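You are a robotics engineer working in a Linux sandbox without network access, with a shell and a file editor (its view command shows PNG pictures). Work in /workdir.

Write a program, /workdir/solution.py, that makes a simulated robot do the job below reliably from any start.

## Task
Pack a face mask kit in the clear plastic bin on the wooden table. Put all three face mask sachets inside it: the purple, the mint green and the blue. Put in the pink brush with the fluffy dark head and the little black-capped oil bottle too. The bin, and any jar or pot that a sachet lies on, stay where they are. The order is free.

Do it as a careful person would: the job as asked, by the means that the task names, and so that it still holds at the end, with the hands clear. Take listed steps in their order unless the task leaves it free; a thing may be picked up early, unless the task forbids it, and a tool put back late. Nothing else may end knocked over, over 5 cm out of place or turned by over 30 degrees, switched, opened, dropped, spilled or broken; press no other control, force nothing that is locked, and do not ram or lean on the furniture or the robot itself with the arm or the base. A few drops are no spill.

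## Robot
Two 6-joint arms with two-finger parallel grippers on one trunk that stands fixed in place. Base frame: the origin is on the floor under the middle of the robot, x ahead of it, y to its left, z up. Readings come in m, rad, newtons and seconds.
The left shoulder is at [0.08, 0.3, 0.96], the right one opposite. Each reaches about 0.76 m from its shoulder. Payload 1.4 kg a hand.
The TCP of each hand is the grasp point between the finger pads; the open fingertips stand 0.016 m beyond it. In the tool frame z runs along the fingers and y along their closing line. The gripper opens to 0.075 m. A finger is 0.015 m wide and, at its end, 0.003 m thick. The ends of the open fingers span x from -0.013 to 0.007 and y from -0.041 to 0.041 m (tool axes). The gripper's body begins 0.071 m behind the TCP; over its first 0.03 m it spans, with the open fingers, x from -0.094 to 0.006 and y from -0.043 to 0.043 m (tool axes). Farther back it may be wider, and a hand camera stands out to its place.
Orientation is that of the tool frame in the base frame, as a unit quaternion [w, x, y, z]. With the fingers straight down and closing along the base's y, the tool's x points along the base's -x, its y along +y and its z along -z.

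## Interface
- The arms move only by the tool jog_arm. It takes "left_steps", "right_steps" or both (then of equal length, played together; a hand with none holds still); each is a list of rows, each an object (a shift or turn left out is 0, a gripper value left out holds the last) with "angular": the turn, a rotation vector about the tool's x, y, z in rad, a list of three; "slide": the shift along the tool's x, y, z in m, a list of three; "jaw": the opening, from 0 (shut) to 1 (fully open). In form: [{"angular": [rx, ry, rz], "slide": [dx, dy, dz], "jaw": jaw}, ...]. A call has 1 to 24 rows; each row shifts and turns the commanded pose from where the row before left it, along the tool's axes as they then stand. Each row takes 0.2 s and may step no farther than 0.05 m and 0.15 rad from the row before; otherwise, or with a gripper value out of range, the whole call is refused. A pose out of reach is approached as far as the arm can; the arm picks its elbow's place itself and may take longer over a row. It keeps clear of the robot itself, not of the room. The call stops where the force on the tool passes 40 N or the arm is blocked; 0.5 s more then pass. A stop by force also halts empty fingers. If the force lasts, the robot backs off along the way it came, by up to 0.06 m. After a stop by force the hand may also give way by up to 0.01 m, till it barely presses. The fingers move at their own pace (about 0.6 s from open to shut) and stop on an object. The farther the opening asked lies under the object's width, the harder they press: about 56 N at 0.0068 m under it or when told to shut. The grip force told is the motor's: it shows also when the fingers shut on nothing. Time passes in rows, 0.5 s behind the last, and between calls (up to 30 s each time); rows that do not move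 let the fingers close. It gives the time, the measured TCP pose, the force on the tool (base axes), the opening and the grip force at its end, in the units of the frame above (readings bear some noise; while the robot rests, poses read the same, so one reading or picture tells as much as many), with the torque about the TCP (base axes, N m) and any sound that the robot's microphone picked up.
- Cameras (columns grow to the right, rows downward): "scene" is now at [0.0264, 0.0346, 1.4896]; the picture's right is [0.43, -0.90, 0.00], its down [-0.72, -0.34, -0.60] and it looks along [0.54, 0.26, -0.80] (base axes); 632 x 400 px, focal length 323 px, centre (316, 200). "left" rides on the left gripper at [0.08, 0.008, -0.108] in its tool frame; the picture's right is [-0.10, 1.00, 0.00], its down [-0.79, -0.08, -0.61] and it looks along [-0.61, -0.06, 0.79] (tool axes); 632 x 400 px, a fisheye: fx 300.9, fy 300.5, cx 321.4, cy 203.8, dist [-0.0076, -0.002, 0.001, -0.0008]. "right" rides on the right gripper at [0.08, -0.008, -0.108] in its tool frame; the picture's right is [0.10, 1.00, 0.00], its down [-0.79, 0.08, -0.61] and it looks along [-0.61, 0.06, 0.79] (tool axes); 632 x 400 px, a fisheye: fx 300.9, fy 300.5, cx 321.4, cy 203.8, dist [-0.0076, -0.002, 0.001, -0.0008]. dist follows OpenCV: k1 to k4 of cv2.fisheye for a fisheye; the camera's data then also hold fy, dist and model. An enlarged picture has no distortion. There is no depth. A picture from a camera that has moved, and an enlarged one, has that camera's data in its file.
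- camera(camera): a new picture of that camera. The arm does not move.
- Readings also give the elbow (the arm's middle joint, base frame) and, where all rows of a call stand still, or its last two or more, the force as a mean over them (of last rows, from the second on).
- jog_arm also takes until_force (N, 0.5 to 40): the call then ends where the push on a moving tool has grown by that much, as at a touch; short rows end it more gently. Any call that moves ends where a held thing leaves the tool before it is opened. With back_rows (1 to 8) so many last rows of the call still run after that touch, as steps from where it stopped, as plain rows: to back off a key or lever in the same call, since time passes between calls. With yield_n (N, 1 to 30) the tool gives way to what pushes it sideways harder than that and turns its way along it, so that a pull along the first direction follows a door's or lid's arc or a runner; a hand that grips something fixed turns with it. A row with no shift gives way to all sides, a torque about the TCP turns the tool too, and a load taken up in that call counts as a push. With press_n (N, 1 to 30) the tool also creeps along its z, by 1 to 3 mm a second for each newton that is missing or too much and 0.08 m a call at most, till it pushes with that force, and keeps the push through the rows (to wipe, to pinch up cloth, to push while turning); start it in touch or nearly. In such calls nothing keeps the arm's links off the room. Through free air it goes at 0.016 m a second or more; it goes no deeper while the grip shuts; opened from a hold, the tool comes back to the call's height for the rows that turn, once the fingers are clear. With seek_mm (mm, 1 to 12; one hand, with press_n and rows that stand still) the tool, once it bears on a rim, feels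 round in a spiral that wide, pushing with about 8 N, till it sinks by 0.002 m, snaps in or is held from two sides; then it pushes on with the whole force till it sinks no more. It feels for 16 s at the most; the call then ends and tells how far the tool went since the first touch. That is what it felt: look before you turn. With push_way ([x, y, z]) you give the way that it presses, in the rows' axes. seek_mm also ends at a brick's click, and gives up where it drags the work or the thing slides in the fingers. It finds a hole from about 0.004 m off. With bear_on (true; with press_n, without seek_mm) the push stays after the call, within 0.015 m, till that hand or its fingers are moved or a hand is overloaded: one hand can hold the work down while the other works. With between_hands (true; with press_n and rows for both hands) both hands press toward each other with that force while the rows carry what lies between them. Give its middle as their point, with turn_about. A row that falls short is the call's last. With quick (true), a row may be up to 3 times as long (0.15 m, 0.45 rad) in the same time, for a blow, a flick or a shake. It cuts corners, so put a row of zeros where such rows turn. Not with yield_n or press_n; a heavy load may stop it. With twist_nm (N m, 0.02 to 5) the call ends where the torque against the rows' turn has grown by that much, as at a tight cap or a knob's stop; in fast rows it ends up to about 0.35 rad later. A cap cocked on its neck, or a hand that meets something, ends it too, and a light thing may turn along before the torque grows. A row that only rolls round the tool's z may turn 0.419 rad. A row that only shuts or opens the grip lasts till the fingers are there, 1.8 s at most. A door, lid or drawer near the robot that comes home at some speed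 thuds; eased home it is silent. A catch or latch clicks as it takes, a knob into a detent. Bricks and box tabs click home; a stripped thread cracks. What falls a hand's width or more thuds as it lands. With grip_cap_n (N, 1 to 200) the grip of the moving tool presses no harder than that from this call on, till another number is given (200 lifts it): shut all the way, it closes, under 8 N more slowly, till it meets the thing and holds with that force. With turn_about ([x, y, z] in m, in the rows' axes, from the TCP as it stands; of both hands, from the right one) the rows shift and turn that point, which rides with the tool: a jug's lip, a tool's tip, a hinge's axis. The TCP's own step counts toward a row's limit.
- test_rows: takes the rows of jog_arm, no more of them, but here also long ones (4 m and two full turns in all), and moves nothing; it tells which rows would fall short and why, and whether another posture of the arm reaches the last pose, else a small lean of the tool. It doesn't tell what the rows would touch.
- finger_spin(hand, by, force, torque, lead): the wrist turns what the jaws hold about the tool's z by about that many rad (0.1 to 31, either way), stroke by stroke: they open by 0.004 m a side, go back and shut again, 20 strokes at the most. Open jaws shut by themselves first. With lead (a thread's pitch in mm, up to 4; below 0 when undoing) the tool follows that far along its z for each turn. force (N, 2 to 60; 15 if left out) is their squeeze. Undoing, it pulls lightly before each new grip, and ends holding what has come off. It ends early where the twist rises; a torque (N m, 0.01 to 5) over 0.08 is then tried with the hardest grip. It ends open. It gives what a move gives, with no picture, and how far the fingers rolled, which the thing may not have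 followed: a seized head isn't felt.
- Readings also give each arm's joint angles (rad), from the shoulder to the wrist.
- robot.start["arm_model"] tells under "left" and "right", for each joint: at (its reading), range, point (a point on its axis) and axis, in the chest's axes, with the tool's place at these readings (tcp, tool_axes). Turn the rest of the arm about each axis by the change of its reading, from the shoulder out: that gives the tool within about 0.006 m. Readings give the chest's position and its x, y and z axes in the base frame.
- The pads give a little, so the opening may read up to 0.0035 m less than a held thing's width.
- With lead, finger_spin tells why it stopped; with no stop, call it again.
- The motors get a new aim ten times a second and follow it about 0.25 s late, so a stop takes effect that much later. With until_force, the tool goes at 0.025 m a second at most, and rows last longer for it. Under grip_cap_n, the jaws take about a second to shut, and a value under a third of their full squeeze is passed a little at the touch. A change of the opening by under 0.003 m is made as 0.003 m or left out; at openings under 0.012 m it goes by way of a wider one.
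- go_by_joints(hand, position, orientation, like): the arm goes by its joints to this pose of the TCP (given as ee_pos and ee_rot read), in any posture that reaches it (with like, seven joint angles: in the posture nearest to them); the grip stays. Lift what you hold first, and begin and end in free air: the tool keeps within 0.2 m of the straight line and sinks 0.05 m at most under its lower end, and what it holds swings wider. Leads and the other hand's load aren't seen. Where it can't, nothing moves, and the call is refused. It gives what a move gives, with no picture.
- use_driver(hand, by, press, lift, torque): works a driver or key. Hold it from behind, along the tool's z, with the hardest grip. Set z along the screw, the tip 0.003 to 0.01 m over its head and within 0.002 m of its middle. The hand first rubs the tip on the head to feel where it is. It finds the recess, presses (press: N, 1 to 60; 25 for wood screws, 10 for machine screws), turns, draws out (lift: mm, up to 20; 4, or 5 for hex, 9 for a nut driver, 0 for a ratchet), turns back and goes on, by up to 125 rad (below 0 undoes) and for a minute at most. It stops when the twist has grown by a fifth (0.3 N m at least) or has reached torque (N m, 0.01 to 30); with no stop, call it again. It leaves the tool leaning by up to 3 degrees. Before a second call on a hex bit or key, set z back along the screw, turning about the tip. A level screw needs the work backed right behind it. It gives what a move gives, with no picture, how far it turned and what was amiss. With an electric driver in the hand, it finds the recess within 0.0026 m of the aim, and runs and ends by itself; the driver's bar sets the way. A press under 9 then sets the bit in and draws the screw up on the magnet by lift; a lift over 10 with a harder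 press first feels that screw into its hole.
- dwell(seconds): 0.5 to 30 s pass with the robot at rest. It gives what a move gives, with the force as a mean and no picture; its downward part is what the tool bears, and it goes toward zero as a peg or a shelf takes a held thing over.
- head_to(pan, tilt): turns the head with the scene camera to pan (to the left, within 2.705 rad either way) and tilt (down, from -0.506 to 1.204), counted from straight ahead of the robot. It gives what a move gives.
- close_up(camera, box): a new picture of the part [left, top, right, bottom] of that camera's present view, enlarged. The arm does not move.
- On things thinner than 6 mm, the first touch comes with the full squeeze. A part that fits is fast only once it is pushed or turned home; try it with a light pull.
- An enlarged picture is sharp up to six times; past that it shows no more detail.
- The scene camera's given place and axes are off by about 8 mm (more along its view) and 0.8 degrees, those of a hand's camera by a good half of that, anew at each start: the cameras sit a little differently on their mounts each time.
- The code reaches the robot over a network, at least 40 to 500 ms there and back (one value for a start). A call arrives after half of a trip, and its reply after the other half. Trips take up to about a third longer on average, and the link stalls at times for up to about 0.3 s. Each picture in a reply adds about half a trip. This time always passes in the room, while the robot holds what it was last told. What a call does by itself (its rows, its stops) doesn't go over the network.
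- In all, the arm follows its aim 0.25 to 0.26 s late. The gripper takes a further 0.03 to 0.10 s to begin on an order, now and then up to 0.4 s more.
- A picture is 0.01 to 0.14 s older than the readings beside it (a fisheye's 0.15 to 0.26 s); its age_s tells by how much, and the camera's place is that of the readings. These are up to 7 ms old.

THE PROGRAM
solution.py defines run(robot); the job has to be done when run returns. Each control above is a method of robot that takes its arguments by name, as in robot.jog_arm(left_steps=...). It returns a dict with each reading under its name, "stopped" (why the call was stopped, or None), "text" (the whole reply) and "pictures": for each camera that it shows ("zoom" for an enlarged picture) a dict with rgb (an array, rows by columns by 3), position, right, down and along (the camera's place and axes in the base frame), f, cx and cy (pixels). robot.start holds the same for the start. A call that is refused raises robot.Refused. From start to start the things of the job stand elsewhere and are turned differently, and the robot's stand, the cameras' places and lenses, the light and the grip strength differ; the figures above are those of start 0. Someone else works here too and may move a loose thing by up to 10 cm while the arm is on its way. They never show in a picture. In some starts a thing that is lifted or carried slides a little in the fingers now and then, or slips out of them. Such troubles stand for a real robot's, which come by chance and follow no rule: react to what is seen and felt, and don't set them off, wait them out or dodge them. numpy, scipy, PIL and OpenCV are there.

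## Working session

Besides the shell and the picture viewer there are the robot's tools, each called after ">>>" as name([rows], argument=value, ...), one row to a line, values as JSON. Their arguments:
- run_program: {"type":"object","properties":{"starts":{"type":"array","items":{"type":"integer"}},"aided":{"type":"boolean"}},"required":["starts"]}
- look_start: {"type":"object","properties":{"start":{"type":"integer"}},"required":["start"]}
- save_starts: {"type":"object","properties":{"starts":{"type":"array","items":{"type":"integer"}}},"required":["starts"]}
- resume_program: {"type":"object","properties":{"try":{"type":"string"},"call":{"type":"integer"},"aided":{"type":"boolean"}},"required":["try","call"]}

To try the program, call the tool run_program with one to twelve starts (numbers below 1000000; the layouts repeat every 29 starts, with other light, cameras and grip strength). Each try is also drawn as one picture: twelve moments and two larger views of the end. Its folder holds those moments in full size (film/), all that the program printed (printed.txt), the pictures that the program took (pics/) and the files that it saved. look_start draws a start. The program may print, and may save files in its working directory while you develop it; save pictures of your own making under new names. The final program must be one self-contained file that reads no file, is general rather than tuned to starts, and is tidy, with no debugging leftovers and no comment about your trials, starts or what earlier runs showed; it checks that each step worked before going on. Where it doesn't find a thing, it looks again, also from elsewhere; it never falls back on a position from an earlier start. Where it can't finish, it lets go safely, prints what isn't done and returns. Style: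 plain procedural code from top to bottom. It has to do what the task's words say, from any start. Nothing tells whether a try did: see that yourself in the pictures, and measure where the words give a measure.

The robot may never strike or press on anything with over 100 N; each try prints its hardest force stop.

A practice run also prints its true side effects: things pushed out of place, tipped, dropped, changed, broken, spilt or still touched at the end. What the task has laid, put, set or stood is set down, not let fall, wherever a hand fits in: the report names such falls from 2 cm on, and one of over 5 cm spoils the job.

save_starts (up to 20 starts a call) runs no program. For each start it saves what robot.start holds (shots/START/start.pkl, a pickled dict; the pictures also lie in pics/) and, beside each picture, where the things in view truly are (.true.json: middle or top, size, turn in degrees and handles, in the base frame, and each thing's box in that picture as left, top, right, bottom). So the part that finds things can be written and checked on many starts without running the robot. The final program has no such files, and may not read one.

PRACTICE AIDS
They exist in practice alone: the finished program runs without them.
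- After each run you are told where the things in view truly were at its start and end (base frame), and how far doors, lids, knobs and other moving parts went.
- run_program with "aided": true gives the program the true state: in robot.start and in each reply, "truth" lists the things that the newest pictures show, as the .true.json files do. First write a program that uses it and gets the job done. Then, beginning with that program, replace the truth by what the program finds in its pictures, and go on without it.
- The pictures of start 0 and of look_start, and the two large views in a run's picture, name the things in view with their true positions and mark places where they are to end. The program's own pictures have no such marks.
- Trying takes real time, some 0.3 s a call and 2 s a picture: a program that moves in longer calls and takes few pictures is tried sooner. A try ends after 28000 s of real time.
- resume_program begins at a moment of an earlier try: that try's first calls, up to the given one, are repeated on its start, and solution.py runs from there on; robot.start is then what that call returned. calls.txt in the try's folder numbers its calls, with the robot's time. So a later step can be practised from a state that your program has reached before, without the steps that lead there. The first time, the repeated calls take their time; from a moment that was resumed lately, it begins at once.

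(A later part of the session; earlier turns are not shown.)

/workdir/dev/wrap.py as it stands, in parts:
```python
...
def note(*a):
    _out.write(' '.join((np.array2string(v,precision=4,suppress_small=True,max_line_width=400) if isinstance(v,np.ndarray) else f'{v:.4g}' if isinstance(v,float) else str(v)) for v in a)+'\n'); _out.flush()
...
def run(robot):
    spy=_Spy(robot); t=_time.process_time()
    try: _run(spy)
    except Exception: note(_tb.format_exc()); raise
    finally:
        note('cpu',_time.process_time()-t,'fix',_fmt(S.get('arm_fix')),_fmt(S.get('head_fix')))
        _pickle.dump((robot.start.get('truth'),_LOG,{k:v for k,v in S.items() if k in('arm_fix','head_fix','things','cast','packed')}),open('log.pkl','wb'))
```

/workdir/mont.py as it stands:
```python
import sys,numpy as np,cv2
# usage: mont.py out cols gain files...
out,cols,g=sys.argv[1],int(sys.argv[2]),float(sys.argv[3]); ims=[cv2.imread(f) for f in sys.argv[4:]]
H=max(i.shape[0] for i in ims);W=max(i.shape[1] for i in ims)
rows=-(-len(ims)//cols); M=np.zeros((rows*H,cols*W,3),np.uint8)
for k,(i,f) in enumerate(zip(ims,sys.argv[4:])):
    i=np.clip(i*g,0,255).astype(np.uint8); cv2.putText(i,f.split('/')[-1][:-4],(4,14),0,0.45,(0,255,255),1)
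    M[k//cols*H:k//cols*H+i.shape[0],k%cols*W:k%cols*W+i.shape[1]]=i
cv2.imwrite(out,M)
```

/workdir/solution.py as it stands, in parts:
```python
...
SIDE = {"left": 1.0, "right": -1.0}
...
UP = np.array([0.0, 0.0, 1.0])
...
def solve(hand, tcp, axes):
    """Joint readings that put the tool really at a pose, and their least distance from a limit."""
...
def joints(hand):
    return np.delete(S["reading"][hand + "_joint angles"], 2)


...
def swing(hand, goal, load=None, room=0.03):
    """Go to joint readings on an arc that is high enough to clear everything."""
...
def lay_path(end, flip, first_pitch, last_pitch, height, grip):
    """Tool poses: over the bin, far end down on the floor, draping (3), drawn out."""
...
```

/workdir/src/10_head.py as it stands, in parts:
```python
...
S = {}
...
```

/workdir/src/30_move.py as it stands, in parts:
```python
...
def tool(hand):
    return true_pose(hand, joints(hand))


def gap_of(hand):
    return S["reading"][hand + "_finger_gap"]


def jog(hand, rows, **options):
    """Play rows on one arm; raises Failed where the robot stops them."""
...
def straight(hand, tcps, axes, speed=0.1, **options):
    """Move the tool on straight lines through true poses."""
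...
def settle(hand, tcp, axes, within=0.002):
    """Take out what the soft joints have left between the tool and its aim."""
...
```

View /workdir/m.png

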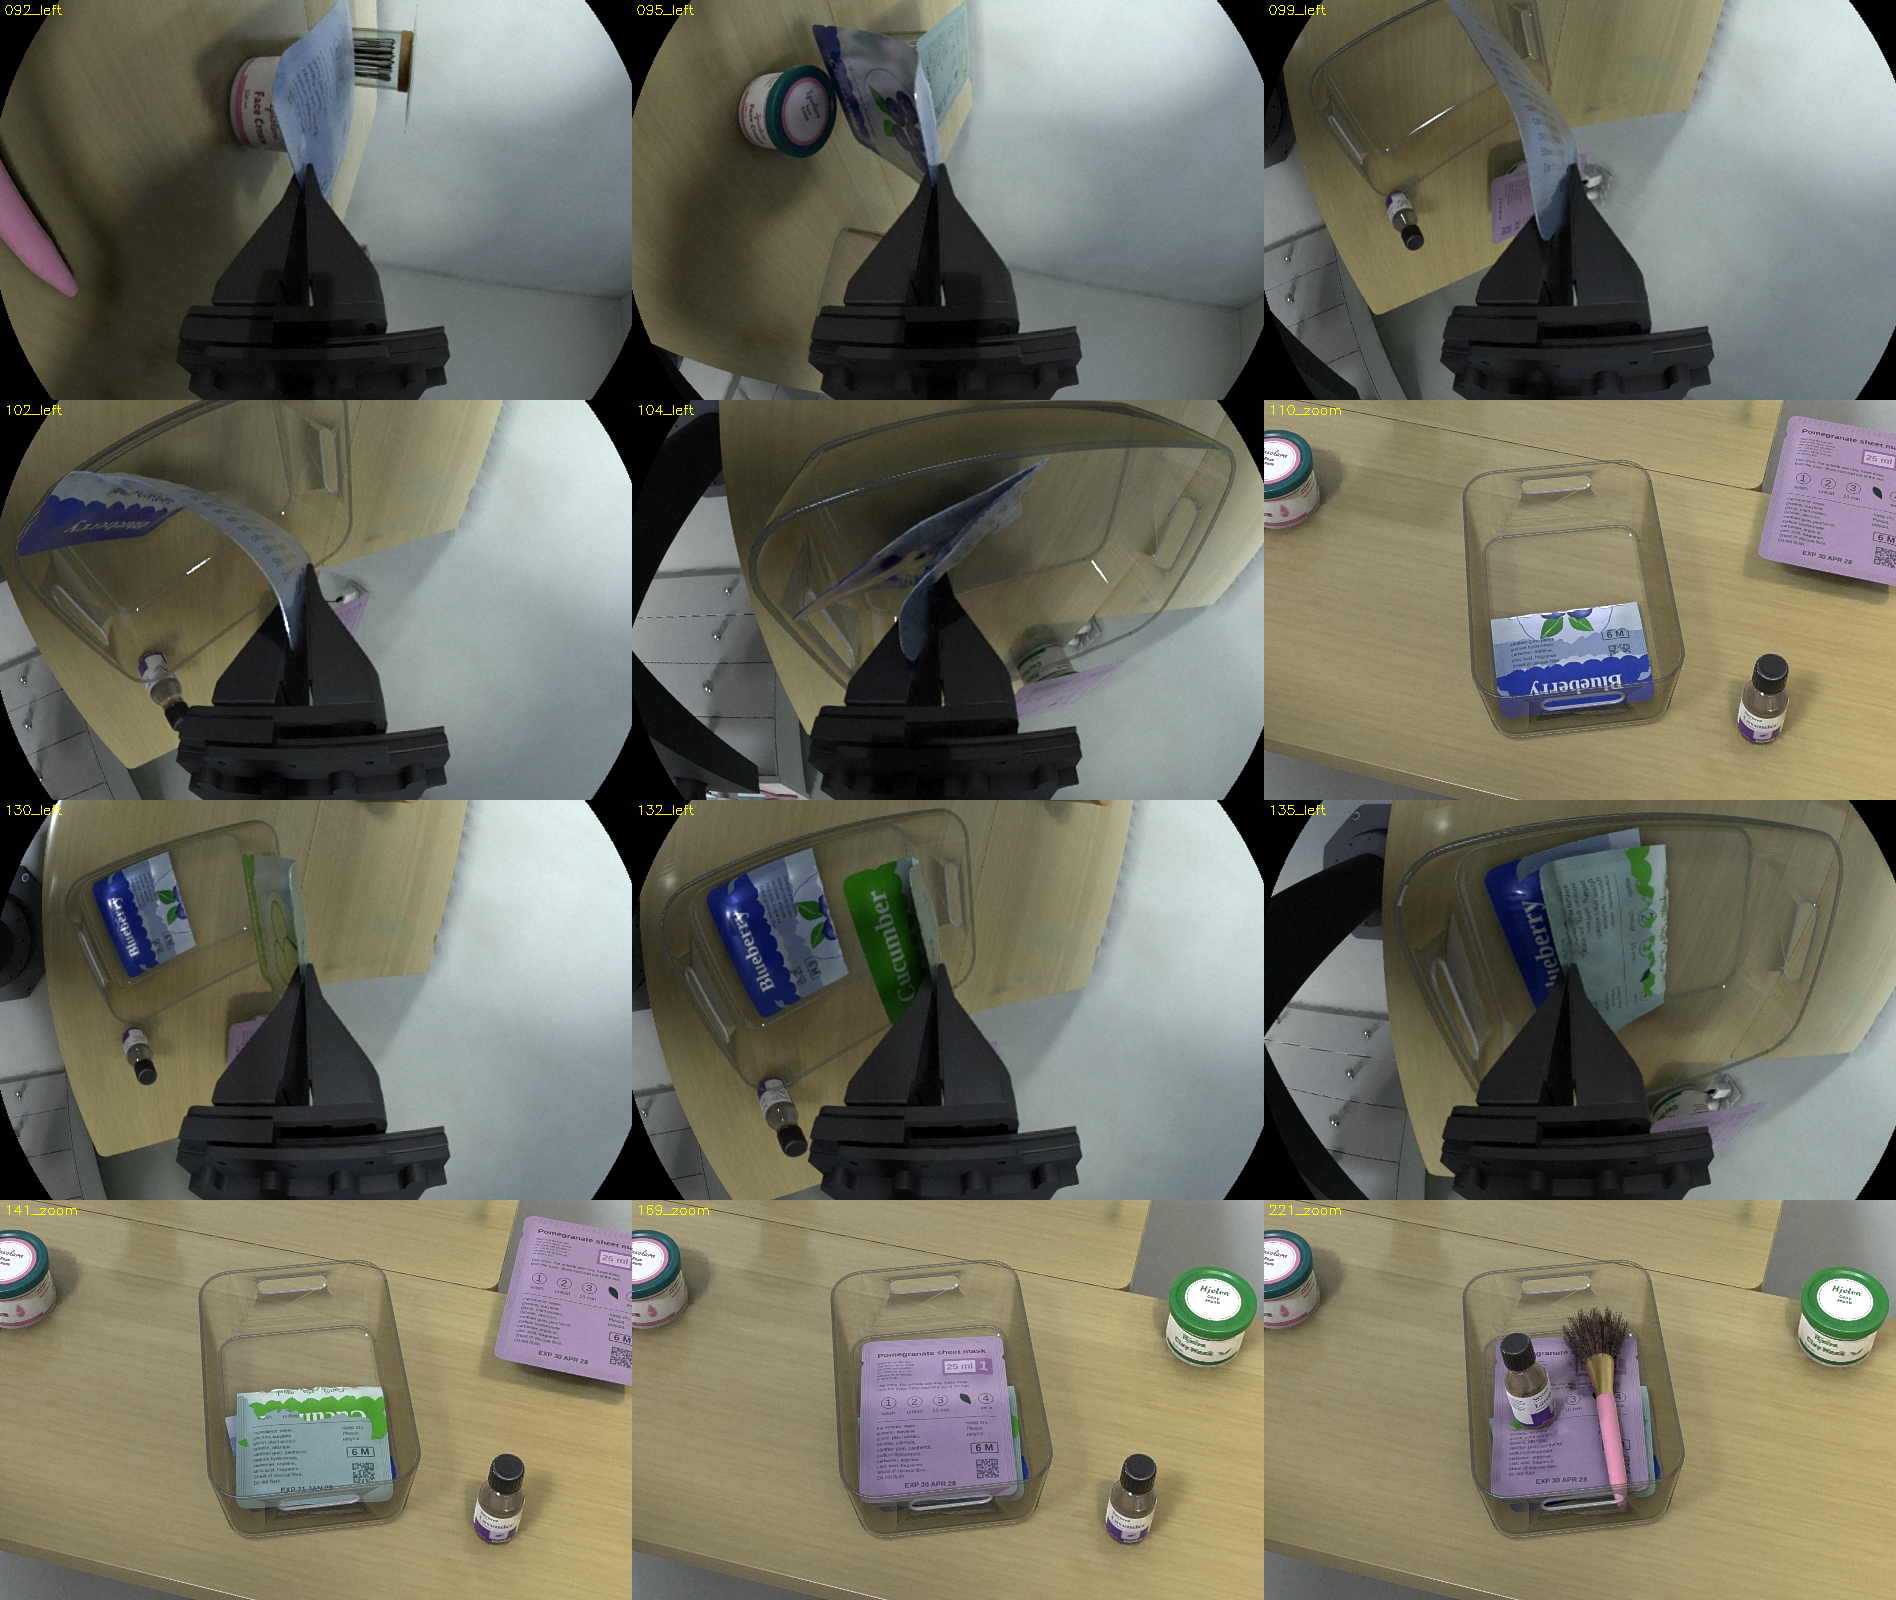

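```bash
cd /workdir && cat > tr2.py <<'E'
import pickle,sys,glob,numpy as np
for f in sorted(glob.glob('src/*.py')): exec(open(f).read())
np.set_printoptions(precision=3,suppress=True,linewidth=250)
T0,L,St=pickle.load(open(f'runs/{sys.argv[1]}/log.pkl','rb')); S.update(St)
lo,hi,hand=int(sys.argv[2]),int(sys.argv[3]),sys.argv[4]
for n,k,st,r in L:
    if hand+'_joint angles' in r: S['reading']=r
    if lo<=n<=hi and k!='camera':
        p,A=tool(hand)
        print(n,st[-40:],'tcp',p,'z',A[:,2],'y',A[:,1],'gap',gap_of(hand),'F',r.get(hand+'_contact_force'))
        for t in r.get('truth',[]):
            if 'sachet' in t['name'] and np.linalg.norm(np.array(t['centre'])-p)<0.14:
                print('     ',{a:b for a,b in t.items() if a not in ('box','name')})
E
python3 tr2.py 007_start0 70 111 left | cut -c1-330
```

```text
70 run>pack_sachet>straight>follow>jog tcp [0.477 0.432 0.86 ] z [ 0.91  -0.282 -0.305] y [ 0.313 -0.017  0.95 ] gap 0.0339 F [-2.0, -0.2, 1.3]
      {'centre': [0.53, 0.441, 0.855], 'size': [0.115, 0.158, 0.005], 'yaw': -90.0, 'tilt': 0, 'foot_top_z': [0.853, 0.858]}
71 run>pack_sachet>set_gap>jog tcp [0.477 0.432 0.859] z [ 0.908 -0.283 -0.308] y [ 0.316 -0.017  0.949] gap 0.0013 F [-1.8, -0.4, 1.3]
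      {'centre': [0.531, 0.441, 0.854], 'corners': [[0.609, 0.385, 0.85], [0.608, 0.498, 0.85], [0.454, 0.497, 0.858], [0.454, 0.385, 0.859]], 'top_z': 0.863}
73 run>pack_sachet>straight>follow>jog tcp [0.496 0.433 0.972] z [ 0.901 -0.283 -0.329] y [ 0.343 -0.     0.939] gap 0.0015 F [-2.6, -0.8, -3.6]
      {'centre': [0.526, 0.44, 0.924], 'corners': [[0.564, 0.382, 0.859], [0.564, 0.495, 0.857], [0.474, 0.497, 0.975], [0.473, 0.385, 0.976]], 'top_z': 0.979}
75 run>pack_sachet>swing>follow>jog tcp [0.481 0.162 1.047] z [ 0.685 -0.017 -0.728] y [0.704 0.271 0.656] gap 0.0015 F [-3.3, 2.9, -3.3]
      {'centre': [0.461, 0.215, 1.001], 'corners': [[0.514, 0.166, 1.009], [0.406, 0.286, 0.969], [0.404, 0.284, 0.968], [0.506, 0.136, 1.025]], 'top_z': 1.086}
76 pack_sachet>settle>straight>follow>jog tcp [0.48  0.161 1.043] z [ 0.676 -0.016 -0.737] y [0.712 0.274 0.647] gap 0.0015 F [-3.7, 2.1, -1.2]
      {'centre': [0.46, 0.213, 0.995], 'corners': [[0.513, 0.166, 1.004], [0.402, 0.282, 0.961], [0.4, 0.279, 0.961], [0.506, 0.136, 1.021]], 'top_z': 1.081}
77 pack_sachet>settle>straight>follow>jog tcp [0.48  0.162 1.04 ] z [ 0.671 -0.02  -0.741] y [0.715 0.278 0.641] gap 0.0014 F [-3.4, 1.1, -2.7]
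      {'centre': [0.46, 0.213, 0.991], 'corners': [[0.512, 0.164, 1.001], [0.405, 0.284, 0.957], [0.403, 0.282, 0.956], [0.505, 0.135, 1.018]], 'top_z': 1.077}
79 run>pack_sachet>straight>follow>jog tcp [0.488 0.164 0.936] z [ 0.673 -0.023 -0.74 ] y [0.716 0.274 0.642] gap 0.0013 F [-0.5, -0.6, 2.8]
      {'centre': [0.444, 0.188, 0.889], 'corners': [[0.518, 0.157, 0.903], [0.393, 0.226, 0.897], [0.358, 0.194, 0.877], [0.514, 0.142, 0.91]], 'top_z': 0.977}
81 run>pack_sachet>straight>follow>jog tcp [0.433 0.146 0.848] z [ 0.306 -0.154 -0.94 ] y [0.91  0.338 0.241] gap 0.001 F [-3.7, 1.2, 0.1]
      {'centre': [0.427, 0.169, 0.843], 'corners': [[0.486, 0.171, 0.804], [0.426, 0.23, 0.879], [0.364, 0.17, 0.877], [0.427, 0.108, 0.807]], 'top_z': 0.898}
83 run>pack_sachet>set_gap>jog tcp [0.434 0.146 0.848] z [ 0.306 -0.155 -0.939] y [0.91  0.338 0.241] gap 0.0159 F [-3.8, 0.9, 0.3]
      {'centre': [0.431, 0.172, 0.843], 'corners': [[0.492, 0.173, 0.805], [0.431, 0.233, 0.88], [0.367, 0.175, 0.876], [0.43, 0.111, 0.806]], 'top_z': 0.892}
84 run>pack_sachet>straight>follow>jog tcp [0.428 0.144 0.899] z [ 0.266 -0.159 -0.951] y [0.918 0.345 0.198] gap 0.0159 F [0.7, 0.4, -1.8]
      {'centre': [0.438, 0.159, 0.806], 'corners': [[0.501, 0.124, 0.807], [0.456, 0.228, 0.808], [0.376, 0.194, 0.806], [0.421, 0.09, 0.807]], 'top_z': 0.809}
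85 run>pack_sachet>straight>follow>jog tcp [0.48  0.163 1.004] z [ 0.672 -0.02  -0.741] y [0.712 0.292 0.638] gap 0.0159 F [5.2, -2.3, 2.0]
86 pack_sachet>park>swing>follow>jog tcp [0.171 0.634 1.049] z [ 0.233  0.721 -0.653] y [-0.946  0.324  0.019] gap 0.0159 F [1.4, 0.7, -0.1]
87 run>pack_sachet>measure_bin>zoom tcp [0.171 0.634 1.049] z [ 0.233  0.721 -0.653] y [-0.946  0.324  0.019] gap 0.0159 F None
88 run>pack_sachet>set_gap>jog tcp [0.171 0.634 1.05 ] z [ 0.234  0.722 -0.651] y [-0.945  0.326  0.021] gap 0.034 F [-0.1, 1.7, 1.1]
89 run>pack_sachet>swing>follow>jog tcp [0.608 0.384 0.993] z [ 0.977 -0.01  -0.214] y [0.214 0.01  0.977] gap 0.034 F [0.4, 0.5, 2.2]
90 run>pack_sachet>hand_picture tcp [0.608 0.384 0.993] z [ 0.977 -0.01  -0.214] y [0.214 0.01  0.977] gap 0.034 F [-0.5, 0.5, 2.3]
92 run>pack_sachet>straight>follow>jog tcp [0.609 0.379 0.898] z [ 0.974 -0.021 -0.228] y [ 0.228 -0.004  0.974] gap 0.034 F [0.6, 1.8, 1.5]
      {'centre': [0.71, 0.391, 0.897], 'size': [0.115, 0.158, 0.005], 'yaw': -90.0, 'tilt': 0, 'foot_top_z': [0.895, 0.9]}
93 pack_sachet>settle>straight>follow>jog tcp [0.608 0.38  0.898] z [ 0.974 -0.021 -0.228] y [ 0.228 -0.009  0.974] gap 0.034 F [2.6, -0.8, 0.9]
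      {'centre': [0.71, 0.391, 0.897], 'size': [0.115, 0.158, 0.005], 'yaw': -90.0, 'tilt': 0, 'foot_top_z': [0.895, 0.9]}
94 pack_sachet>settle>straight>follow>jog tcp [0.609 0.379 0.898] z [ 0.973 -0.024 -0.228] y [ 0.227 -0.009  0.974] gap 0.034 F [1.6, -0.4, 0.1]
      {'centre': [0.71, 0.391, 0.897], 'size': [0.115, 0.158, 0.005], 'yaw': -90.0, 'tilt': 0, 'foot_top_z': [0.895, 0.9]}
95 pack_sachet>settle>straight>follow>jog tcp [0.609 0.38  0.899] z [ 0.974 -0.022 -0.226] y [ 0.226 -0.004  0.974] gap 0.034 F [1.9, 0.8, -2.0]
      {'centre': [0.71, 0.391, 0.897], 'size': [0.115, 0.158, 0.005], 'yaw': -90.0, 'tilt': 0, 'foot_top_z': [0.895, 0.9]}
96 run>pack_sachet>straight>follow>jog tcp [0.654 0.379 0.908] z [ 0.978 -0.027 -0.206] y [ 0.206 -0.008  0.978] gap 0.034 F [-3.2, 0.0, 2.1]
      {'centre': [0.71, 0.391, 0.897], 'size': [0.115, 0.158, 0.005], 'yaw': -90.0, 'tilt': 0, 'foot_top_z': [0.895, 0.9]}
97 pack_sachet>settle>straight>follow>jog tcp [0.656 0.379 0.9  ] z [ 0.973 -0.021 -0.231] y [ 0.231 -0.005  0.973] gap 0.034 F [-5.2, 0.2, 2.0]
      {'centre': [0.71, 0.391, 0.897], 'size': [0.115, 0.158, 0.005], 'yaw': -90.0, 'tilt': 0, 'foot_top_z': [0.895, 0.9]}
98 run>pack_sachet>set_gap>jog tcp [0.656 0.379 0.899] z [ 0.972 -0.022 -0.233] y [ 0.233 -0.005  0.973] gap 0.0011 F [-4.6, -0.6, 1.5]
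      {'centre': [0.71, 0.392, 0.896], 'corners': [[0.788, 0.335, 0.892], [0.787, 0.448, 0.892], [0.632, 0.448, 0.898], [0.632, 0.335, 0.899]], 'top_z': 0.903}
100 run>pack_sachet>straight>follow>jog tcp [0.676 0.378 0.997] z [ 0.964 -0.023 -0.264] y [ 0.264 -0.003  0.965] gap 0.0012 F [-0.5, 0.5, -3.1]
      {'centre': [0.709, 0.391, 0.952], 'corners': [[0.752, 0.334, 0.888], [0.754, 0.447, 0.89], [0.654, 0.448, 1.0], [0.651, 0.335, 0.998]], 'top_z': 1.003}
102 run>pack_sachet>swing>follow>jog tcp [0.48  0.162 1.047] z [ 0.625  0.226 -0.747] y [0.695 0.276 0.664] gap 0.0012 F [-5.8, 5.1, -4.4]
      {'centre': [0.496, 0.172, 0.985], 'corners': [[0.535, 0.121, 0.914], [0.5, 0.229, 0.908], [0.446, 0.219, 1.051], [0.481, 0.113, 1.057]], 'top_z': 1.059}
103 pack_sachet>settle>straight>follow>jog tcp [0.479 0.161 1.041] z [ 0.603  0.234 -0.763] y [0.713 0.272 0.647] gap 0.0012 F [-5.9, 6.3, -5.1]
      {'centre': [0.494, 0.172, 0.979], 'corners': [[0.532, 0.122, 0.906], [0.496, 0.229, 0.902], [0.446, 0.218, 1.046], [0.481, 0.111, 1.05]], 'top_z': 1.052}
105 run>pack_sachet>straight>follow>jog tcp [0.49  0.163 0.946] z [ 0.606  0.234 -0.76 ] y [0.707 0.277 0.65 ] gap 0.001 F [0.6, -1.1, 1.2]
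      {'centre': [0.504, 0.169, 0.899], 'corners': [[0.556, 0.126, 0.876], [0.512, 0.229, 0.86], [0.454, 0.217, 0.946], [0.508, 0.105, 0.876]], 'top_z': 0.96}
107 run>pack_sachet>straight>follow>jog tcp [0.432 0.146 0.851] z [ 0.205  0.084 -0.975] y [0.914 0.34  0.221] gap 0.0011 F [-3.8, 1.7, 0.1]
      {'centre': [0.456, 0.158, 0.821], 'corners': [[0.516, 0.12, 0.808], [0.475, 0.226, 0.805], [0.4, 0.201, 0.853], [0.441, 0.096, 0.864]], 'top_z': 0.865}
      {'centre': [0.445, 0.158, 0.806], 'corners': [[0.511, 0.13, 0.807], [0.455, 0.229, 0.806], [0.379, 0.185, 0.806], [0.435, 0.087, 0.808]], 'top_z': 0.809}
108 pack_sachet>settle>straight>follow>jog tcp [0.435 0.145 0.855] z [ 0.205  0.084 -0.975] y [0.912 0.344 0.221] gap 0.0011 F [-3.4, 1.9, -0.6]
      {'centre': [0.457, 0.158, 0.823], 'corners': [[0.518, 0.121, 0.808], [0.474, 0.225, 0.805], [0.401, 0.199, 0.855], [0.445, 0.095, 0.867]], 'top_z': 0.868}
      {'centre': [0.445, 0.158, 0.806], 'corners': [[0.511, 0.13, 0.807], [0.455, 0.229, 0.806], [0.379, 0.185, 0.806], [0.435, 0.087, 0.808]], 'top_z': 0.809}
110 run>pack_sachet>set_gap>jog tcp [0.435 0.145 0.855] z [ 0.208  0.082 -0.975] y [0.911 0.347 0.223] gap 0.0161 F [-2.3, 1.2, 0.0]
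      {'centre': [0.461, 0.16, 0.824], 'corners': [[0.521, 0.122, 0.806], [0.48, 0.228, 0.805], [0.398, 0.197, 0.858], [0.438, 0.091, 0.86]], 'top_z': 0.862}
      {'centre': [0.448, 0.159, 0.806], 'corners': [[0.514, 0.133, 0.805], [0.457, 0.23, 0.808], [0.382, 0.187, 0.806], [0.439, 0.089, 0.807]], 'top_z': 0.811}
111 run>pack_sachet>straight>follow>jog tcp [0.429 0.143 0.905] z [ 0.196  0.085 -0.977] y [0.913 0.348 0.214] gap 0.0161 F [1.8, 0.6, -2.3]
      {'centre': [0.454, 0.16, 0.81], 'corners': [[0.517, 0.121, 0.809], [0.481, 0.228, 0.809], [0.382, 0.195, 0.811], [0.418, 0.088, 0.81]], 'top_z': 0.814}
      {'centre': [0.448, 0.16, 0.806], 'corners': [[0.514, 0.133, 0.807], [0.457, 0.23, 0.808], [0.382, 0.187, 0.806], [0.439, 0.089, 0.807]], 'top_z': 0.809}
```

```bash
cd /workdir && ls runs/007_start6/pics | grep png | tr '\n' ' '; python3 tr2.py 007_start6 74 92 left | cut -c1-330; cat runs/007_start0/calls.txt | sed -n 86,106p | cut -c1-200
```

```text
000_left.png 000_right.png 000_scene.png 008_scene.png 009_zoom.png 010_zoom.png 011_zoom.png 012_zoom.png 013_zoom.png 015_zoom.png 016_zoom.png 020_right.png 024_right.png 028_right.png 032_right.png 036_right.png 040_right.png 044_right.png 048_right.png 054_left.png 058_left.png 062_left.png 066_left.png 071_left.png 075_left.png 079_left.png 082_left.png 091_left.png 098_left.png 101_left.png 105_left.png 108_left.png 113_left.png 119_zoom.png 124_left.png 130_left.png 132_left.png 135_left.png 138_left.png 143_left.png 149_zoom.png 154_right.png 159_right.png 161_right.png 166_right.png 168_right.png 170_right.png 176_zoom.png 182_left.png 185_left.png 189_left.png 195_left.png 205_zoom.png 210_right.png 215_right.png 222_right.png 226_right.png 233_zoom.png 74 pack_sachet>settle>straight>follow>jog tcp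 [0.465 0.318 0.857] z [ 0.814 -0.504 -0.289] y [0.336 0.002 0.942] gap 0.0346 F [0.9, -1.5, -5.4]
      {'centre': [0.53, 0.312, 0.855], 'size': [0.115, 0.158, 0.005], 'yaw': -90.0, 'tilt': 0, 'foot_top_z': [0.853, 0.858]}
75 run>pack_sachet>set_gap>jog tcp [0.465 0.319 0.856] z [ 0.814 -0.502 -0.291] y [0.337 0.002 0.941] gap 0.0012 F [-0.3, -0.1, -0.5]
      {'centre': [0.526, 0.312, 0.854], 'corners': [[0.603, 0.254, 0.852], [0.604, 0.367, 0.851], [0.451, 0.369, 0.855], [0.449, 0.256, 0.855]], 'top_z': 0.859}
77 run>pack_sachet>straight>follow>jog tcp [0.481 0.319 0.978] z [ 0.815 -0.503 -0.288] y [ 0.331 -0.003  0.943] gap 0.0012 F [0.6, -0.1, -7.5]
      {'centre': [0.513, 0.312, 0.927], 'corners': [[0.548, 0.256, 0.859], [0.55, 0.369, 0.86], [0.464, 0.369, 0.98], [0.462, 0.256, 0.979]], 'top_z': 0.983}
79 run>pack_sachet>swing>follow>jog tcp [0.46  0.049 1.048] z [ 0.71  -0.273 -0.649] y [0.704 0.269 0.657] gap 0.0011 F [-4.3, 4.7, -3.4]
      {'centre': [0.483, 0.054, 0.991], 'corners': [[0.526, 0.014, 0.914], [0.483, 0.118, 0.92], [0.43, 0.09, 1.061], [0.473, -0.015, 1.056]], 'top_z': 1.063}
80 pack_sachet>settle>straight>follow>jog tcp [0.459 0.048 1.045] z [ 0.705 -0.273 -0.655] y [0.709 0.276 0.649] gap 0.0011 F [1.1, 0.3, 1.4]
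      {'centre': [0.483, 0.054, 0.988], 'corners': [[0.526, 0.017, 0.911], [0.48, 0.12, 0.918], [0.43, 0.088, 1.059], [0.476, -0.015, 1.052]], 'top_z': 1.061}
81 pack_sachet>settle>straight>follow>jog tcp [0.458 0.049 1.039] z [ 0.697 -0.269 -0.664] y [0.717 0.271 0.642] gap 0.0011 F [-0.7, -1.3, 2.6]
      {'centre': [0.48, 0.056, 0.982], 'corners': [[0.523, 0.02, 0.904], [0.477, 0.123, 0.913], [0.428, 0.089, 1.055], [0.474, -0.015, 1.046]], 'top_z': 1.057}
83 run>pack_sachet>straight>follow>jog tcp [0.465 0.052 0.936] z [ 0.697 -0.266 -0.666] y [0.717 0.274 0.642] gap 0.0012 F [-0.4, 0.5, 2.1]
      {'centre': [0.514, 0.067, 0.899], 'corners': [[0.598, 0.049, 0.856], [0.551, 0.151, 0.871], [0.436, 0.087, 0.951], [0.483, -0.015, 0.936]], 'top_z': 0.953}
85 run>pack_sachet>straight>follow>jog tcp [0.433 0.02  0.872] z [ 0.443 -0.447 -0.777] y [0.885 0.359 0.297] gap 0.0012 F [-0.8, 1.3, 4.3]
      {'centre': [0.489, 0.037, 0.871], 'corners': [[0.58, 0.022, 0.885], [0.53, 0.121, 0.865], [0.412, 0.063, 0.884], [0.455, -0.038, 0.9]], 'top_z': 0.902}
86 pack_sachet>settle>straight>follow>jog tcp [0.425 0.022 0.863] z [ 0.403 -0.434 -0.806] y [0.899 0.353 0.259] gap 0.001 F [-0.8, 1.1, 6.3]
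      {'centre': [0.484, 0.032, 0.866], 'corners': [[0.571, 0.011, 0.891], [0.535, 0.106, 0.841], [0.408, 0.069, 0.868], [0.439, -0.029, 0.911]], 'top_z': 0.912}
87 pack_sachet>settle>straight>follow>jog tcp [0.39  0.05  0.831] z [ 0.277 -0.335 -0.901] y [0.928 0.337 0.16 ] gap 0.001 F [0.7, 0.6, 3.4]
      {'centre': [0.447, 0.064, 0.834], 'corners': [[0.533, 0.064, 0.862], [0.493, 0.138, 0.808], [0.374, 0.092, 0.845], [0.415, 0.0, 0.874]], 'top_z': 0.887}
88 pack_sachet>settle>straight>follow>jog tcp [0.394 0.045 0.832] z [ 0.293 -0.351 -0.889] y [0.925 0.338 0.172] gap 0.001 F [0.5, 1.0, -0.2]
      {'centre': [0.449, 0.058, 0.818], 'corners': [[0.539, 0.041, 0.819], [0.489, 0.141, 0.808], [0.377, 0.082, 0.855], [0.42, -0.019, 0.851]], 'top_z': 0.856}
90 run>pack_sachet>set_gap>jog tcp [0.395 0.043 0.831] z [ 0.295 -0.359 -0.886] y [0.924 0.342 0.169] gap 0.0158 F [-1.4, 1.8, 0.9]
      {'centre': [0.451, 0.064, 0.813], 'corners': [[0.544, 0.047, 0.807], [0.494, 0.148, 0.808], [0.369, 0.085, 0.842], [0.417, -0.017, 0.838]], 'top_z': 0.844}
91 run>pack_sachet>straight>follow>jog tcp [0.409 0.028 0.902] z [ 0.355 -0.403 -0.843] y [0.913 0.342 0.221] gap 0.0158 F [0.3, 0.4, -1.9]
      {'centre': [0.451, 0.061, 0.807], 'corners': [[0.546, 0.05, 0.806], [0.491, 0.149, 0.807], [0.355, 0.073, 0.81], [0.41, -0.026, 0.808]], 'top_z': 0.813}
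92 run>pack_sachet>straight>follow>jog tcp [0.455 0.05  0.999] z [ 0.688 -0.269 -0.674] y [0.726 0.27  0.633] gap 0.0158 F [0.8, 0.6, -1.7]
86 178.4 s jog_arm
87 178.6 s close_up
88 183.8 s jog_arm
89 188.9 s jog_arm
90 190.1 s dwell
91 190.3 s camera
92 192.7 s jog_arm
93 193.6 s jog_arm
94 194.5 s jog_arm
95 195.4 s jog_arm
96 197.5 s jog_arm
97 198.4 s jog_arm
98 199.5 s jog_arm
99 199.7 s camera
100 202.7 s jog_arm
101 202.9 s camera
102 207.1 s jog_arm
103 208.0 s jog_arm
104 208.2 s camera
105 211.0 s jog_arm
106 211.2 s camera
```

```bash
cd /workdir && cat > exp.sh <<'E'
#!/bin/bash
# usage: exp.sh run_for_state experiment.py
cd /workdir; cat src/*.py > solution.py
python3 - "$1" >> solution.py <<'P'
import pickle,sys,numpy as np
St=pickle.load(open(f'runs/{sys.argv[1]}/log.pkl','rb'))[2]
np.set_printoptions(precision=8,floatmode='maxprec')
print('\nfrom numpy import array, float32\n_ST=',repr({k:St[k] for k in('arm_fix','head_fix','cast')}))
print('''
def restore(robot,things):
    S.clear()
    S.update(robot=robot, reading=robot.start, things=things, packed=[], calibrated=set(SIDE), views={h: [] for h in SIDE}, **_ST)
    S["reading"]=robot.dwell(seconds=0.5)
def report(hand,label=''):
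    p,A=tool(hand)
    note(label,'tcp',p,'z',A[:,2],'x',A[:,0],'gap',gap_of(hand))
    for t in S["reading"].get('truth',[]):
        if ('sachet' in t['name'] or 'bin' in t['name']) and np.linalg.norm(np.array(t['centre'])-p)<0.14:
            note('     ',t['name'][-6:],t['centre'],t.get('corners',(t.get('yaw'),t.get('tilt'))),t.get('top_z'))
''')
P
cat "$2" dev/wrap.py >> solution.py; python3 -m py_compile solution.py
E
chmod +x exp.sh; cat > dev/e1.py <<'E'
def run(robot):
    restore(robot,{'blue support':array([0.5441,0.4315,0.853]),'mint':array([0.7224,0.3773,3.1196,0.898]),'mint support':array([0.7224,0.3773,0.895]),'purple':array([0.6135,-0.0293,3.1196,0.856]),'purple support':array([0.6135,-0.0293,0.853]),'bin':array([0.4787,0.1612,0.365]),'bottle':(array([0.4238,0.0049,0.8415]),UP)})
    hand='left'; grip=(-0.2618,1,0); load={'name':'blue','grip':grip}
    robot.camera(camera='scene')
    tcp,axes=lay_path(0,1,0.8727,1.344,0.044,grip)
    global follow
    real=follow; paths=[]
    follow=lambda h,q,s,**k: paths.append(q)
    swing(hand,solve(hand,tcp[0],axes[0])[0],load)
    follow=real; q=paths[0]
    for i in range(0,40,4):
        follow(hand,np.vstack([joints(hand),q[i+1:i+5]]),0.13); report(hand,str(i))
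        if i%8==4: robot.camera(camera='left')
E
./exp.sh 007_start0 dev/e1.py
```

```text
(no output)
```

>>> resume_program(try="007_start0", call=74, aided=true)

```text
start 0: the program ran to its end; ended at 169 s after 17 calls; force stops 0; side effects: mask blueberry is still touched; picture: runs/008_start0/film.png
truly, at the start (base frame, m): face mask sachet middle [0.61, -0.019, 0.855], turned -90.0 degrees; clear organiser bin middle [0.47, 0.169, 0.837], turned -68.0 degrees; face mask sachet middle [0.71, 0.391, 0.897], turned -90.0 degrees; face mask sachet middle [0.53, 0.441, 0.855], turned -90.0 degrees; makeup brush middle [0.394, 0.561, 0.816], turned 80.0 degrees; oil dropper bottle middle [0.42, 0.011, 0.84], turned -90.0 degrees; face cream jar middle [0.53, 0.441, 0.825], turned -90.0 degrees; lid middle [0.42, 0.011, 0.874], turned -90.0 degrees; cotton bud pot middle [0.71, 0.391, 0.847], turned -90.0 degrees; clay mask jar middle [0.61, -0.019, 0.825], turned -90.0 degrees
truly, at the end (base frame, m): face mask sachet middle [0.61, -0.019, 0.855], turned -90.0 degrees; clear organiser bin middle [0.47, 0.169, 0.837], turned -68.0 degrees; face mask sachet middle [0.71, 0.391, 0.897], turned -90.0 degrees; face mask sachet middle [0.441, 0.209, 1.004]; makeup brush middle [0.394, 0.561, 0.816], turned 80.0 degrees; oil dropper bottle middle [0.42, 0.011, 0.84], turned -90.0 degrees; lid middle [0.42, 0.011, 0.874], turned -90.0 degrees; lid middle [0.53, 0.441, 0.848], turned -90.0 degrees; face cream jar middle [0.53, 0.441, 0.825], turned -90.0 degrees; cotton bud pot middle [0.71, 0.391, 0.847], turned -90.0 degrees; dial middle [0.0, -0.62, 0.868], turned to 0.0 degrees (shut 0.0, open 355.0); kitchen timer middle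 [0.0, -0.62, 0.837], turned -170.0 degrees
truly, parts that move: dial turns from 0 (shut) to 355 (open) degrees: 0 at the start, 0 to 0 on the way, 0 at the end
```

```bash
cd /workdir && cat runs/008_start0/log.txt | cut -c1-260; ls runs/008_start0/pics/*.png; python3 mont.py m.png 3 1.8 $(ls runs/008_start0/pics/*_left.png | tail -6)
```

```text
0 tcp [0.5101 0.4082 1.0167] z [ 0.9125 -0.2626 -0.3135] x [ 0.2401  0.9646 -0.1093] gap 0.0013
      sachet [0.509, 0.445, 0.967] [[0.552, 0.421, 0.886], [0.487, 0.512, 0.905], [0.451, 0.461, 1.03], [0.516, 0.37, 1.011]] 1.033
4 tcp [0.5186 0.3827 1.0509] z [ 0.9175 -0.2514 -0.3083] x [ 0.2191  0.9662 -0.1358] gap 0.0011
      sachet [0.504, 0.412, 1.002] [[0.55, 0.366, 1.039], [0.466, 0.47, 0.94], [0.453, 0.428, 1.067], [0.524, 0.344, 1.046]] 1.07
8 tcp [0.5255 0.3558 1.0555] z [ 0.902  -0.2458 -0.355 ] x [ 0.1817  0.9619 -0.2044] gap 0.0014
      sachet [0.51, 0.388, 1.007] [[0.558, 0.344, 1.041], [0.469, 0.448, 0.946], [0.457, 0.395, 1.074], [0.535, 0.319, 1.05]] 1.077
12 tcp [0.53   0.3265 1.0625] z [ 0.8852 -0.2359 -0.401 ] x [ 0.1381  0.9563 -0.2577] gap 0.0012
      sachet [0.508, 0.358, 1.014] [[0.562, 0.32, 1.046], [0.456, 0.411, 0.956], [0.454, 0.409, 0.956], [0.544, 0.293, 1.057]] 1.089
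16 tcp [0.5286 0.2968 1.0603] z [ 0.8569 -0.2201 -0.4661] x [ 0.0874  0.9532 -0.2895] gap 0.0012
      sachet [0.502, 0.332, 1.013] [[0.561, 0.296, 1.04], [0.445, 0.385, 0.96], [0.443, 0.382, 0.96], [0.547, 0.267, 1.052]] 1.091
20 tcp [0.5243 0.2715 1.0673] z [ 0.836  -0.2001 -0.511 ] x [ 0.0295  0.9462 -0.3223] gap 0.0013
      sachet [0.496, 0.306, 1.02] [[0.556, 0.272, 1.044], [0.435, 0.357, 0.969], [0.433, 0.354, 0.969], [0.545, 0.243, 1.058]] 1.101
24 tcp [0.5145 0.2412 1.0758] z [ 0.814  -0.1764 -0.5534] x [-0.0193  0.944  -0.3294] gap 0.0013
      sachet [0.485, 0.277, 1.03] [[0.546, 0.243, 1.052], [0.421, 0.329, 0.982], [0.42, 0.326, 0.982], [0.537, 0.213, 1.066]] 1.113
28 tcp [0.4991 0.2164 1.0873] z [ 0.7971 -0.1447 -0.5863] x [-0.0675  0.9434 -0.3247] gap 0.0011
      sachet [0.467, 0.252, 1.042] [[0.53, 0.221, 1.06], [0.399, 0.302, 0.998], [0.398, 0.299, 0.998], [0.523, 0.19, 1.075]] 1.126
32 tcp [0.4896 0.1883 1.0685] z [ 0.7453 -0.0991 -0.6593] x [-0.128   0.9492 -0.2874] gap 0.0013
      sachet [0.457, 0.234, 1.026] [[0.519, 0.2, 1.038], [0.388, 0.29, 0.991], [0.387, 0.288, 0.99], [0.517, 0.169, 1.051]] 1.112
36 tcp [0.4787 0.1612 1.0418] z [ 0.6764 -0.0231 -0.7362] x [-0.1903  0.9601 -0.2049] gap 0.0014
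      sachet [0.438, 0.202, 1.002] [[0.505, 0.175, 1.004], [0.358, 0.249, 0.979], [0.357, 0.246, 0.979], [0.505, 0.143, 1.016]] 1.089
cpu 0.2716 fix {left:[ 0.0215 -0.0017  0.0077 -0.0188 -0.0018 -0.0367  0.0087 -0.0001  0.0015  0.0072  0.0045 -0.0008 -0.0016  0.0023  0.0021], right:[-0.0239  0.0043  0.0082 -0.0435  0.0052 -0.0127 -0.0155  0.0033  0.0065 -0.0015  0.0003  0.0021 -0.0043  0.00
runs/008_start0/pics/097_left.png
runs/008_start0/pics/099_scene.png
runs/008_start0/pics/102_left.png
runs/008_start0/pics/105_left.png
runs/008_start0/pics/108_left.png
runs/008_start0/pics/112_left.png
runs/008_start0/pics/115_left.png
```

View /workdir/m.png

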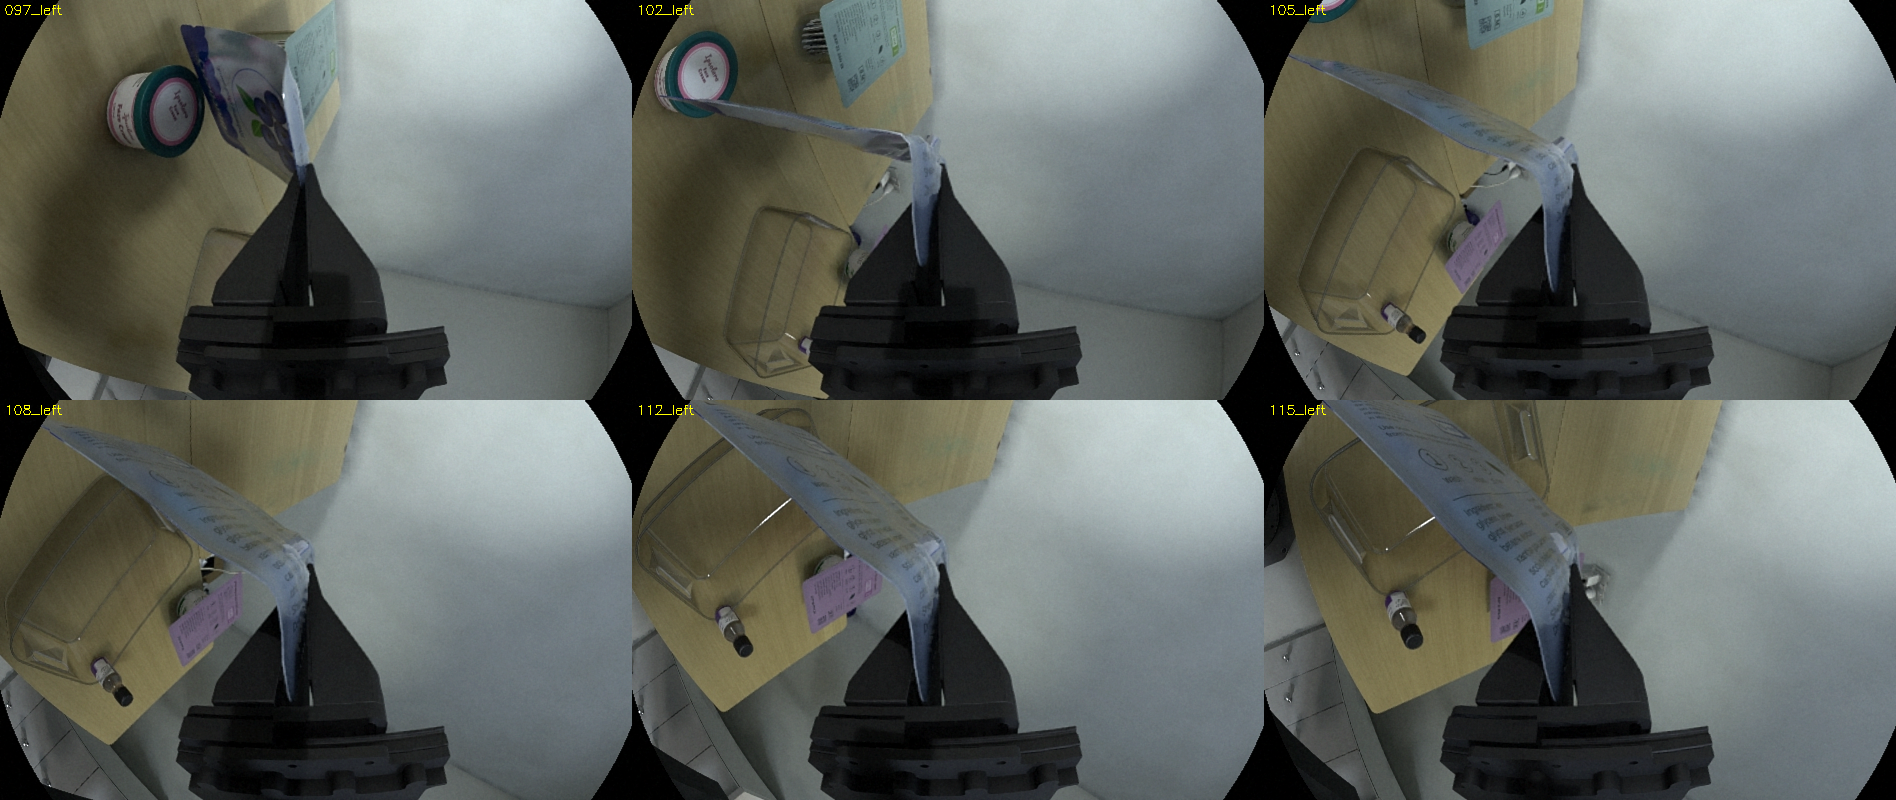

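```bash
cd /workdir && cat > dev/e2.py <<'E'
def run(robot):
    restore(robot,{})
    hand='left'
    robot.camera(camera='scene'); report(hand,'start')
    S['reading']=robot.dwell(seconds=3); report(hand,'dwell')
    p,A=tool(hand)
    for i in range(1,5):
        straight(hand,p+0.015*i*UP,A,0.05); report(hand,'up')
    robot.camera(camera='left')
    for i in range(1,6):
        straight(hand,p+0.06*UP+[0,-0.03*i,0],A,0.05); report(hand,'side')
    robot.camera(camera='left')
E
./exp.sh 007_start0 dev/e2.py
```

```text
(no output)
```

>>> resume_program(try="007_start0", call=74, aided=true)

```text
start 0: the program ran to its end; ended at 174 s after 14 calls; force stops 0; side effects: mask blueberry is still touched; picture: runs/009_start0/film.png
truly, at the start (base frame, m): face mask sachet middle [0.61, -0.019, 0.855], turned -90.0 degrees; clear organiser bin middle [0.47, 0.169, 0.837], turned -68.0 degrees; face mask sachet middle [0.71, 0.391, 0.897], turned -90.0 degrees; face mask sachet middle [0.53, 0.441, 0.855], turned -90.0 degrees; makeup brush middle [0.394, 0.561, 0.816], turned 80.0 degrees; oil dropper bottle middle [0.42, 0.011, 0.84], turned -90.0 degrees; face cream jar middle [0.53, 0.441, 0.825], turned -90.0 degrees; lid middle [0.42, 0.011, 0.874], turned -90.0 degrees; cotton bud pot middle [0.71, 0.391, 0.847], turned -90.0 degrees; clay mask jar middle [0.61, -0.019, 0.825], turned -90.0 degrees
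truly, at the end (base frame, m): face mask sachet middle [0.61, -0.019, 0.855], turned -90.0 degrees; clear organiser bin middle [0.47, 0.169, 0.837], turned -68.0 degrees; face mask sachet middle [0.71, 0.391, 0.897], turned -90.0 degrees; face mask sachet middle [0.5, 0.327, 0.985]; oil dropper bottle middle [0.42, 0.011, 0.84], turned -90.0 degrees; lid middle [0.53, 0.441, 0.848], turned -90.0 degrees; face cream jar middle [0.53, 0.441, 0.825], turned -90.0 degrees; cotton bud pot middle [0.71, 0.391, 0.847], turned -90.0 degrees; lid middle [0.42, 0.011, 0.874], turned -90.0 degrees; clay mask jar middle [0.61, -0.019, 0.825], turned -90.0 degrees
```

```bash
cd /workdir && cat runs/009_start0/log.txt | cut -c1-260
```

```text
start tcp [0.4961 0.4326 0.9732] z [ 0.9016 -0.2823 -0.3278] x [ 0.2657  0.9593 -0.0955] gap 0.0015
      sachet [0.521, 0.455, 0.924] [[0.57, 0.412, 0.854], [0.548, 0.522, 0.862], [0.461, 0.496, 0.981], [0.483, 0.386, 0.971]] 0.984
dwell tcp [0.4963 0.4327 0.9736] z [ 0.9019 -0.2822 -0.3271] x [ 0.2658  0.9594 -0.0948] gap 0.0016
      sachet [0.496, 0.477, 0.929] [[0.553, 0.473, 0.853], [0.477, 0.554, 0.877], [0.43, 0.476, 0.99], [0.505, 0.396, 0.964]] 0.993
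up tcp [0.4962 0.4326 0.9873] z [ 0.9007 -0.2828 -0.3298] x [ 0.2654  0.9592 -0.0975] gap 0.0016
      sachet [0.486, 0.471, 0.94] [[0.531, 0.44, 0.923], [0.448, 0.535, 0.881], [0.428, 0.473, 1.005], [0.508, 0.398, 0.979]] 1.007
up tcp [0.4962 0.4326 1.0032] z [ 0.901  -0.2826 -0.3291] x [ 0.2655  0.9592 -0.0969] gap 0.0016
      sachet [0.486, 0.475, 0.956] [[0.532, 0.468, 0.873], [0.448, 0.54, 0.899], [0.427, 0.471, 1.021], [0.51, 0.4, 0.994]] 1.024
up tcp [0.4966 0.432  1.0199] z [ 0.9012 -0.2832 -0.3281] x [ 0.2667  0.9591 -0.0952] gap 0.0014
      sachet [0.484, 0.479, 0.972] [[0.53, 0.477, 0.889], [0.443, 0.544, 0.917], [0.425, 0.47, 1.038], [0.512, 0.403, 1.008]] 1.041
up tcp [0.4956 0.4335 1.0318] z [ 0.9023 -0.2796 -0.3281] x [ 0.2629  0.9601 -0.0952] gap 0.0015
      sachet [0.491, 0.481, 0.985] [[0.541, 0.481, 0.904], [0.457, 0.552, 0.931], [0.428, 0.473, 1.05], [0.512, 0.402, 1.022]] 1.053
side tcp [0.4983 0.4019 1.0378] z [ 0.902 -0.282 -0.327] x [ 0.2665  0.9594 -0.0924] gap 0.0015
      sachet [0.496, 0.452, 0.99] [[0.547, 0.452, 0.91], [0.463, 0.524, 0.936], [0.433, 0.444, 1.056], [0.516, 0.372, 1.028]] 1.059
side tcp [0.4952 0.3746 1.0337] z [ 0.9031 -0.2796 -0.3259] x [ 0.2652  0.9601 -0.089 ] gap 0.0014
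      sachet [0.493, 0.422, 0.985] [[0.542, 0.42, 0.904], [0.459, 0.493, 0.93], [0.431, 0.416, 1.051], [0.513, 0.344, 1.023]] 1.054
side tcp [0.4976 0.343  1.0339] z [ 0.9017 -0.2854 -0.3248] x [ 0.268   0.9584 -0.0982] gap 0.0016
      sachet [0.499, 0.389, 0.985] [[0.548, 0.383, 0.903], [0.471, 0.462, 0.93], [0.437, 0.387, 1.051], [0.514, 0.309, 1.023]] 1.054
side tcp [0.4968 0.3123 1.0351] z [ 0.9032 -0.2762 -0.3285] x [ 0.2623  0.9611 -0.0869] gap 0.0016
      sachet [0.501, 0.358, 0.987] [[0.55, 0.352, 0.906], [0.475, 0.433, 0.934], [0.439, 0.357, 1.053], [0.513, 0.277, 1.024]] 1.056
side tcp [0.4951 0.2817 1.0331] z [ 0.9023 -0.2792 -0.3285] x [ 0.2632  0.9602 -0.0933] gap 0.0016
      sachet [0.499, 0.327, 0.984] [[0.547, 0.319, 0.902], [0.473, 0.4, 0.93], [0.438, 0.327, 1.051], [0.512, 0.246, 1.022]] 1.053
cpu 0.185 fix {left:[ 0.0215 -0.0017  0.0077 -0.0188 -0.0018 -0.0367  0.0087 -0.0001  0.0015  0.0072  0.0045 -0.0008 -0.0016  0.0023  0.0021], right:[-0.0239  0.0043  0.0082 -0.0435  0.0052 -0.0127 -0.0155  0.0033  0.0065 -0.0015  0.0003  0.0021 -0.0043  0.004
```

```bash
cd /workdir && cat > dev/e3.tmpl <<'E'
def angle_in_hand(hand):
    p,A=tool(hand)
    for t in S["reading"].get('truth',[]):
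        if 'sachet' in t['name'] and np.linalg.norm(np.array(t['centre'])-p)<0.12 and 'corners' in t:
            c=np.array(t['corners']); c=c[np.argsort(c[:,2])]; e=c[3]-c[2]; e*=np.sign(e@A[:,0])
            return 'edge %.1f len %.3f'%(np.degrees(np.arctan2(-e@A[:,2],e@A[:,0])),np.linalg.norm(e)),t['centre'],gap_of(hand),S['reading'][hand+'_grip_force']
def run(robot):
    restore(robot,{})
    hand='left'
    robot.camera(camera='scene')
    p,A=tool(hand)
    if DEPTH: p=p+[DEPTH,0,0]; straight(hand,p,A,0.05); settle(hand,p,A)
    jog(hand,[{'jaw':0.0}],**({'grip_cap_n':CAP} if CAP else {})); note(angle_in_hand(hand))
    straight(hand,[p+[0.006,0,0.05],p+[0.018,0,0.14]],[A,A],0.07); note(angle_in_hand(hand))
    for i in range(6):
        S['reading']=robot.dwell(seconds=1); note(angle_in_hand(hand))
    for i in range(1,5):
        straight(hand,p+[0.018,-0.05*i,0.16],A,0.1); note(angle_in_hand(hand))
    robot.camera(camera='left')
E
(echo "DEPTH=0;CAP=15"; cat dev/e3.tmpl) > dev/e3.py; ./exp.sh 007_start0 dev/e3.py
```

```text
(no output)
```

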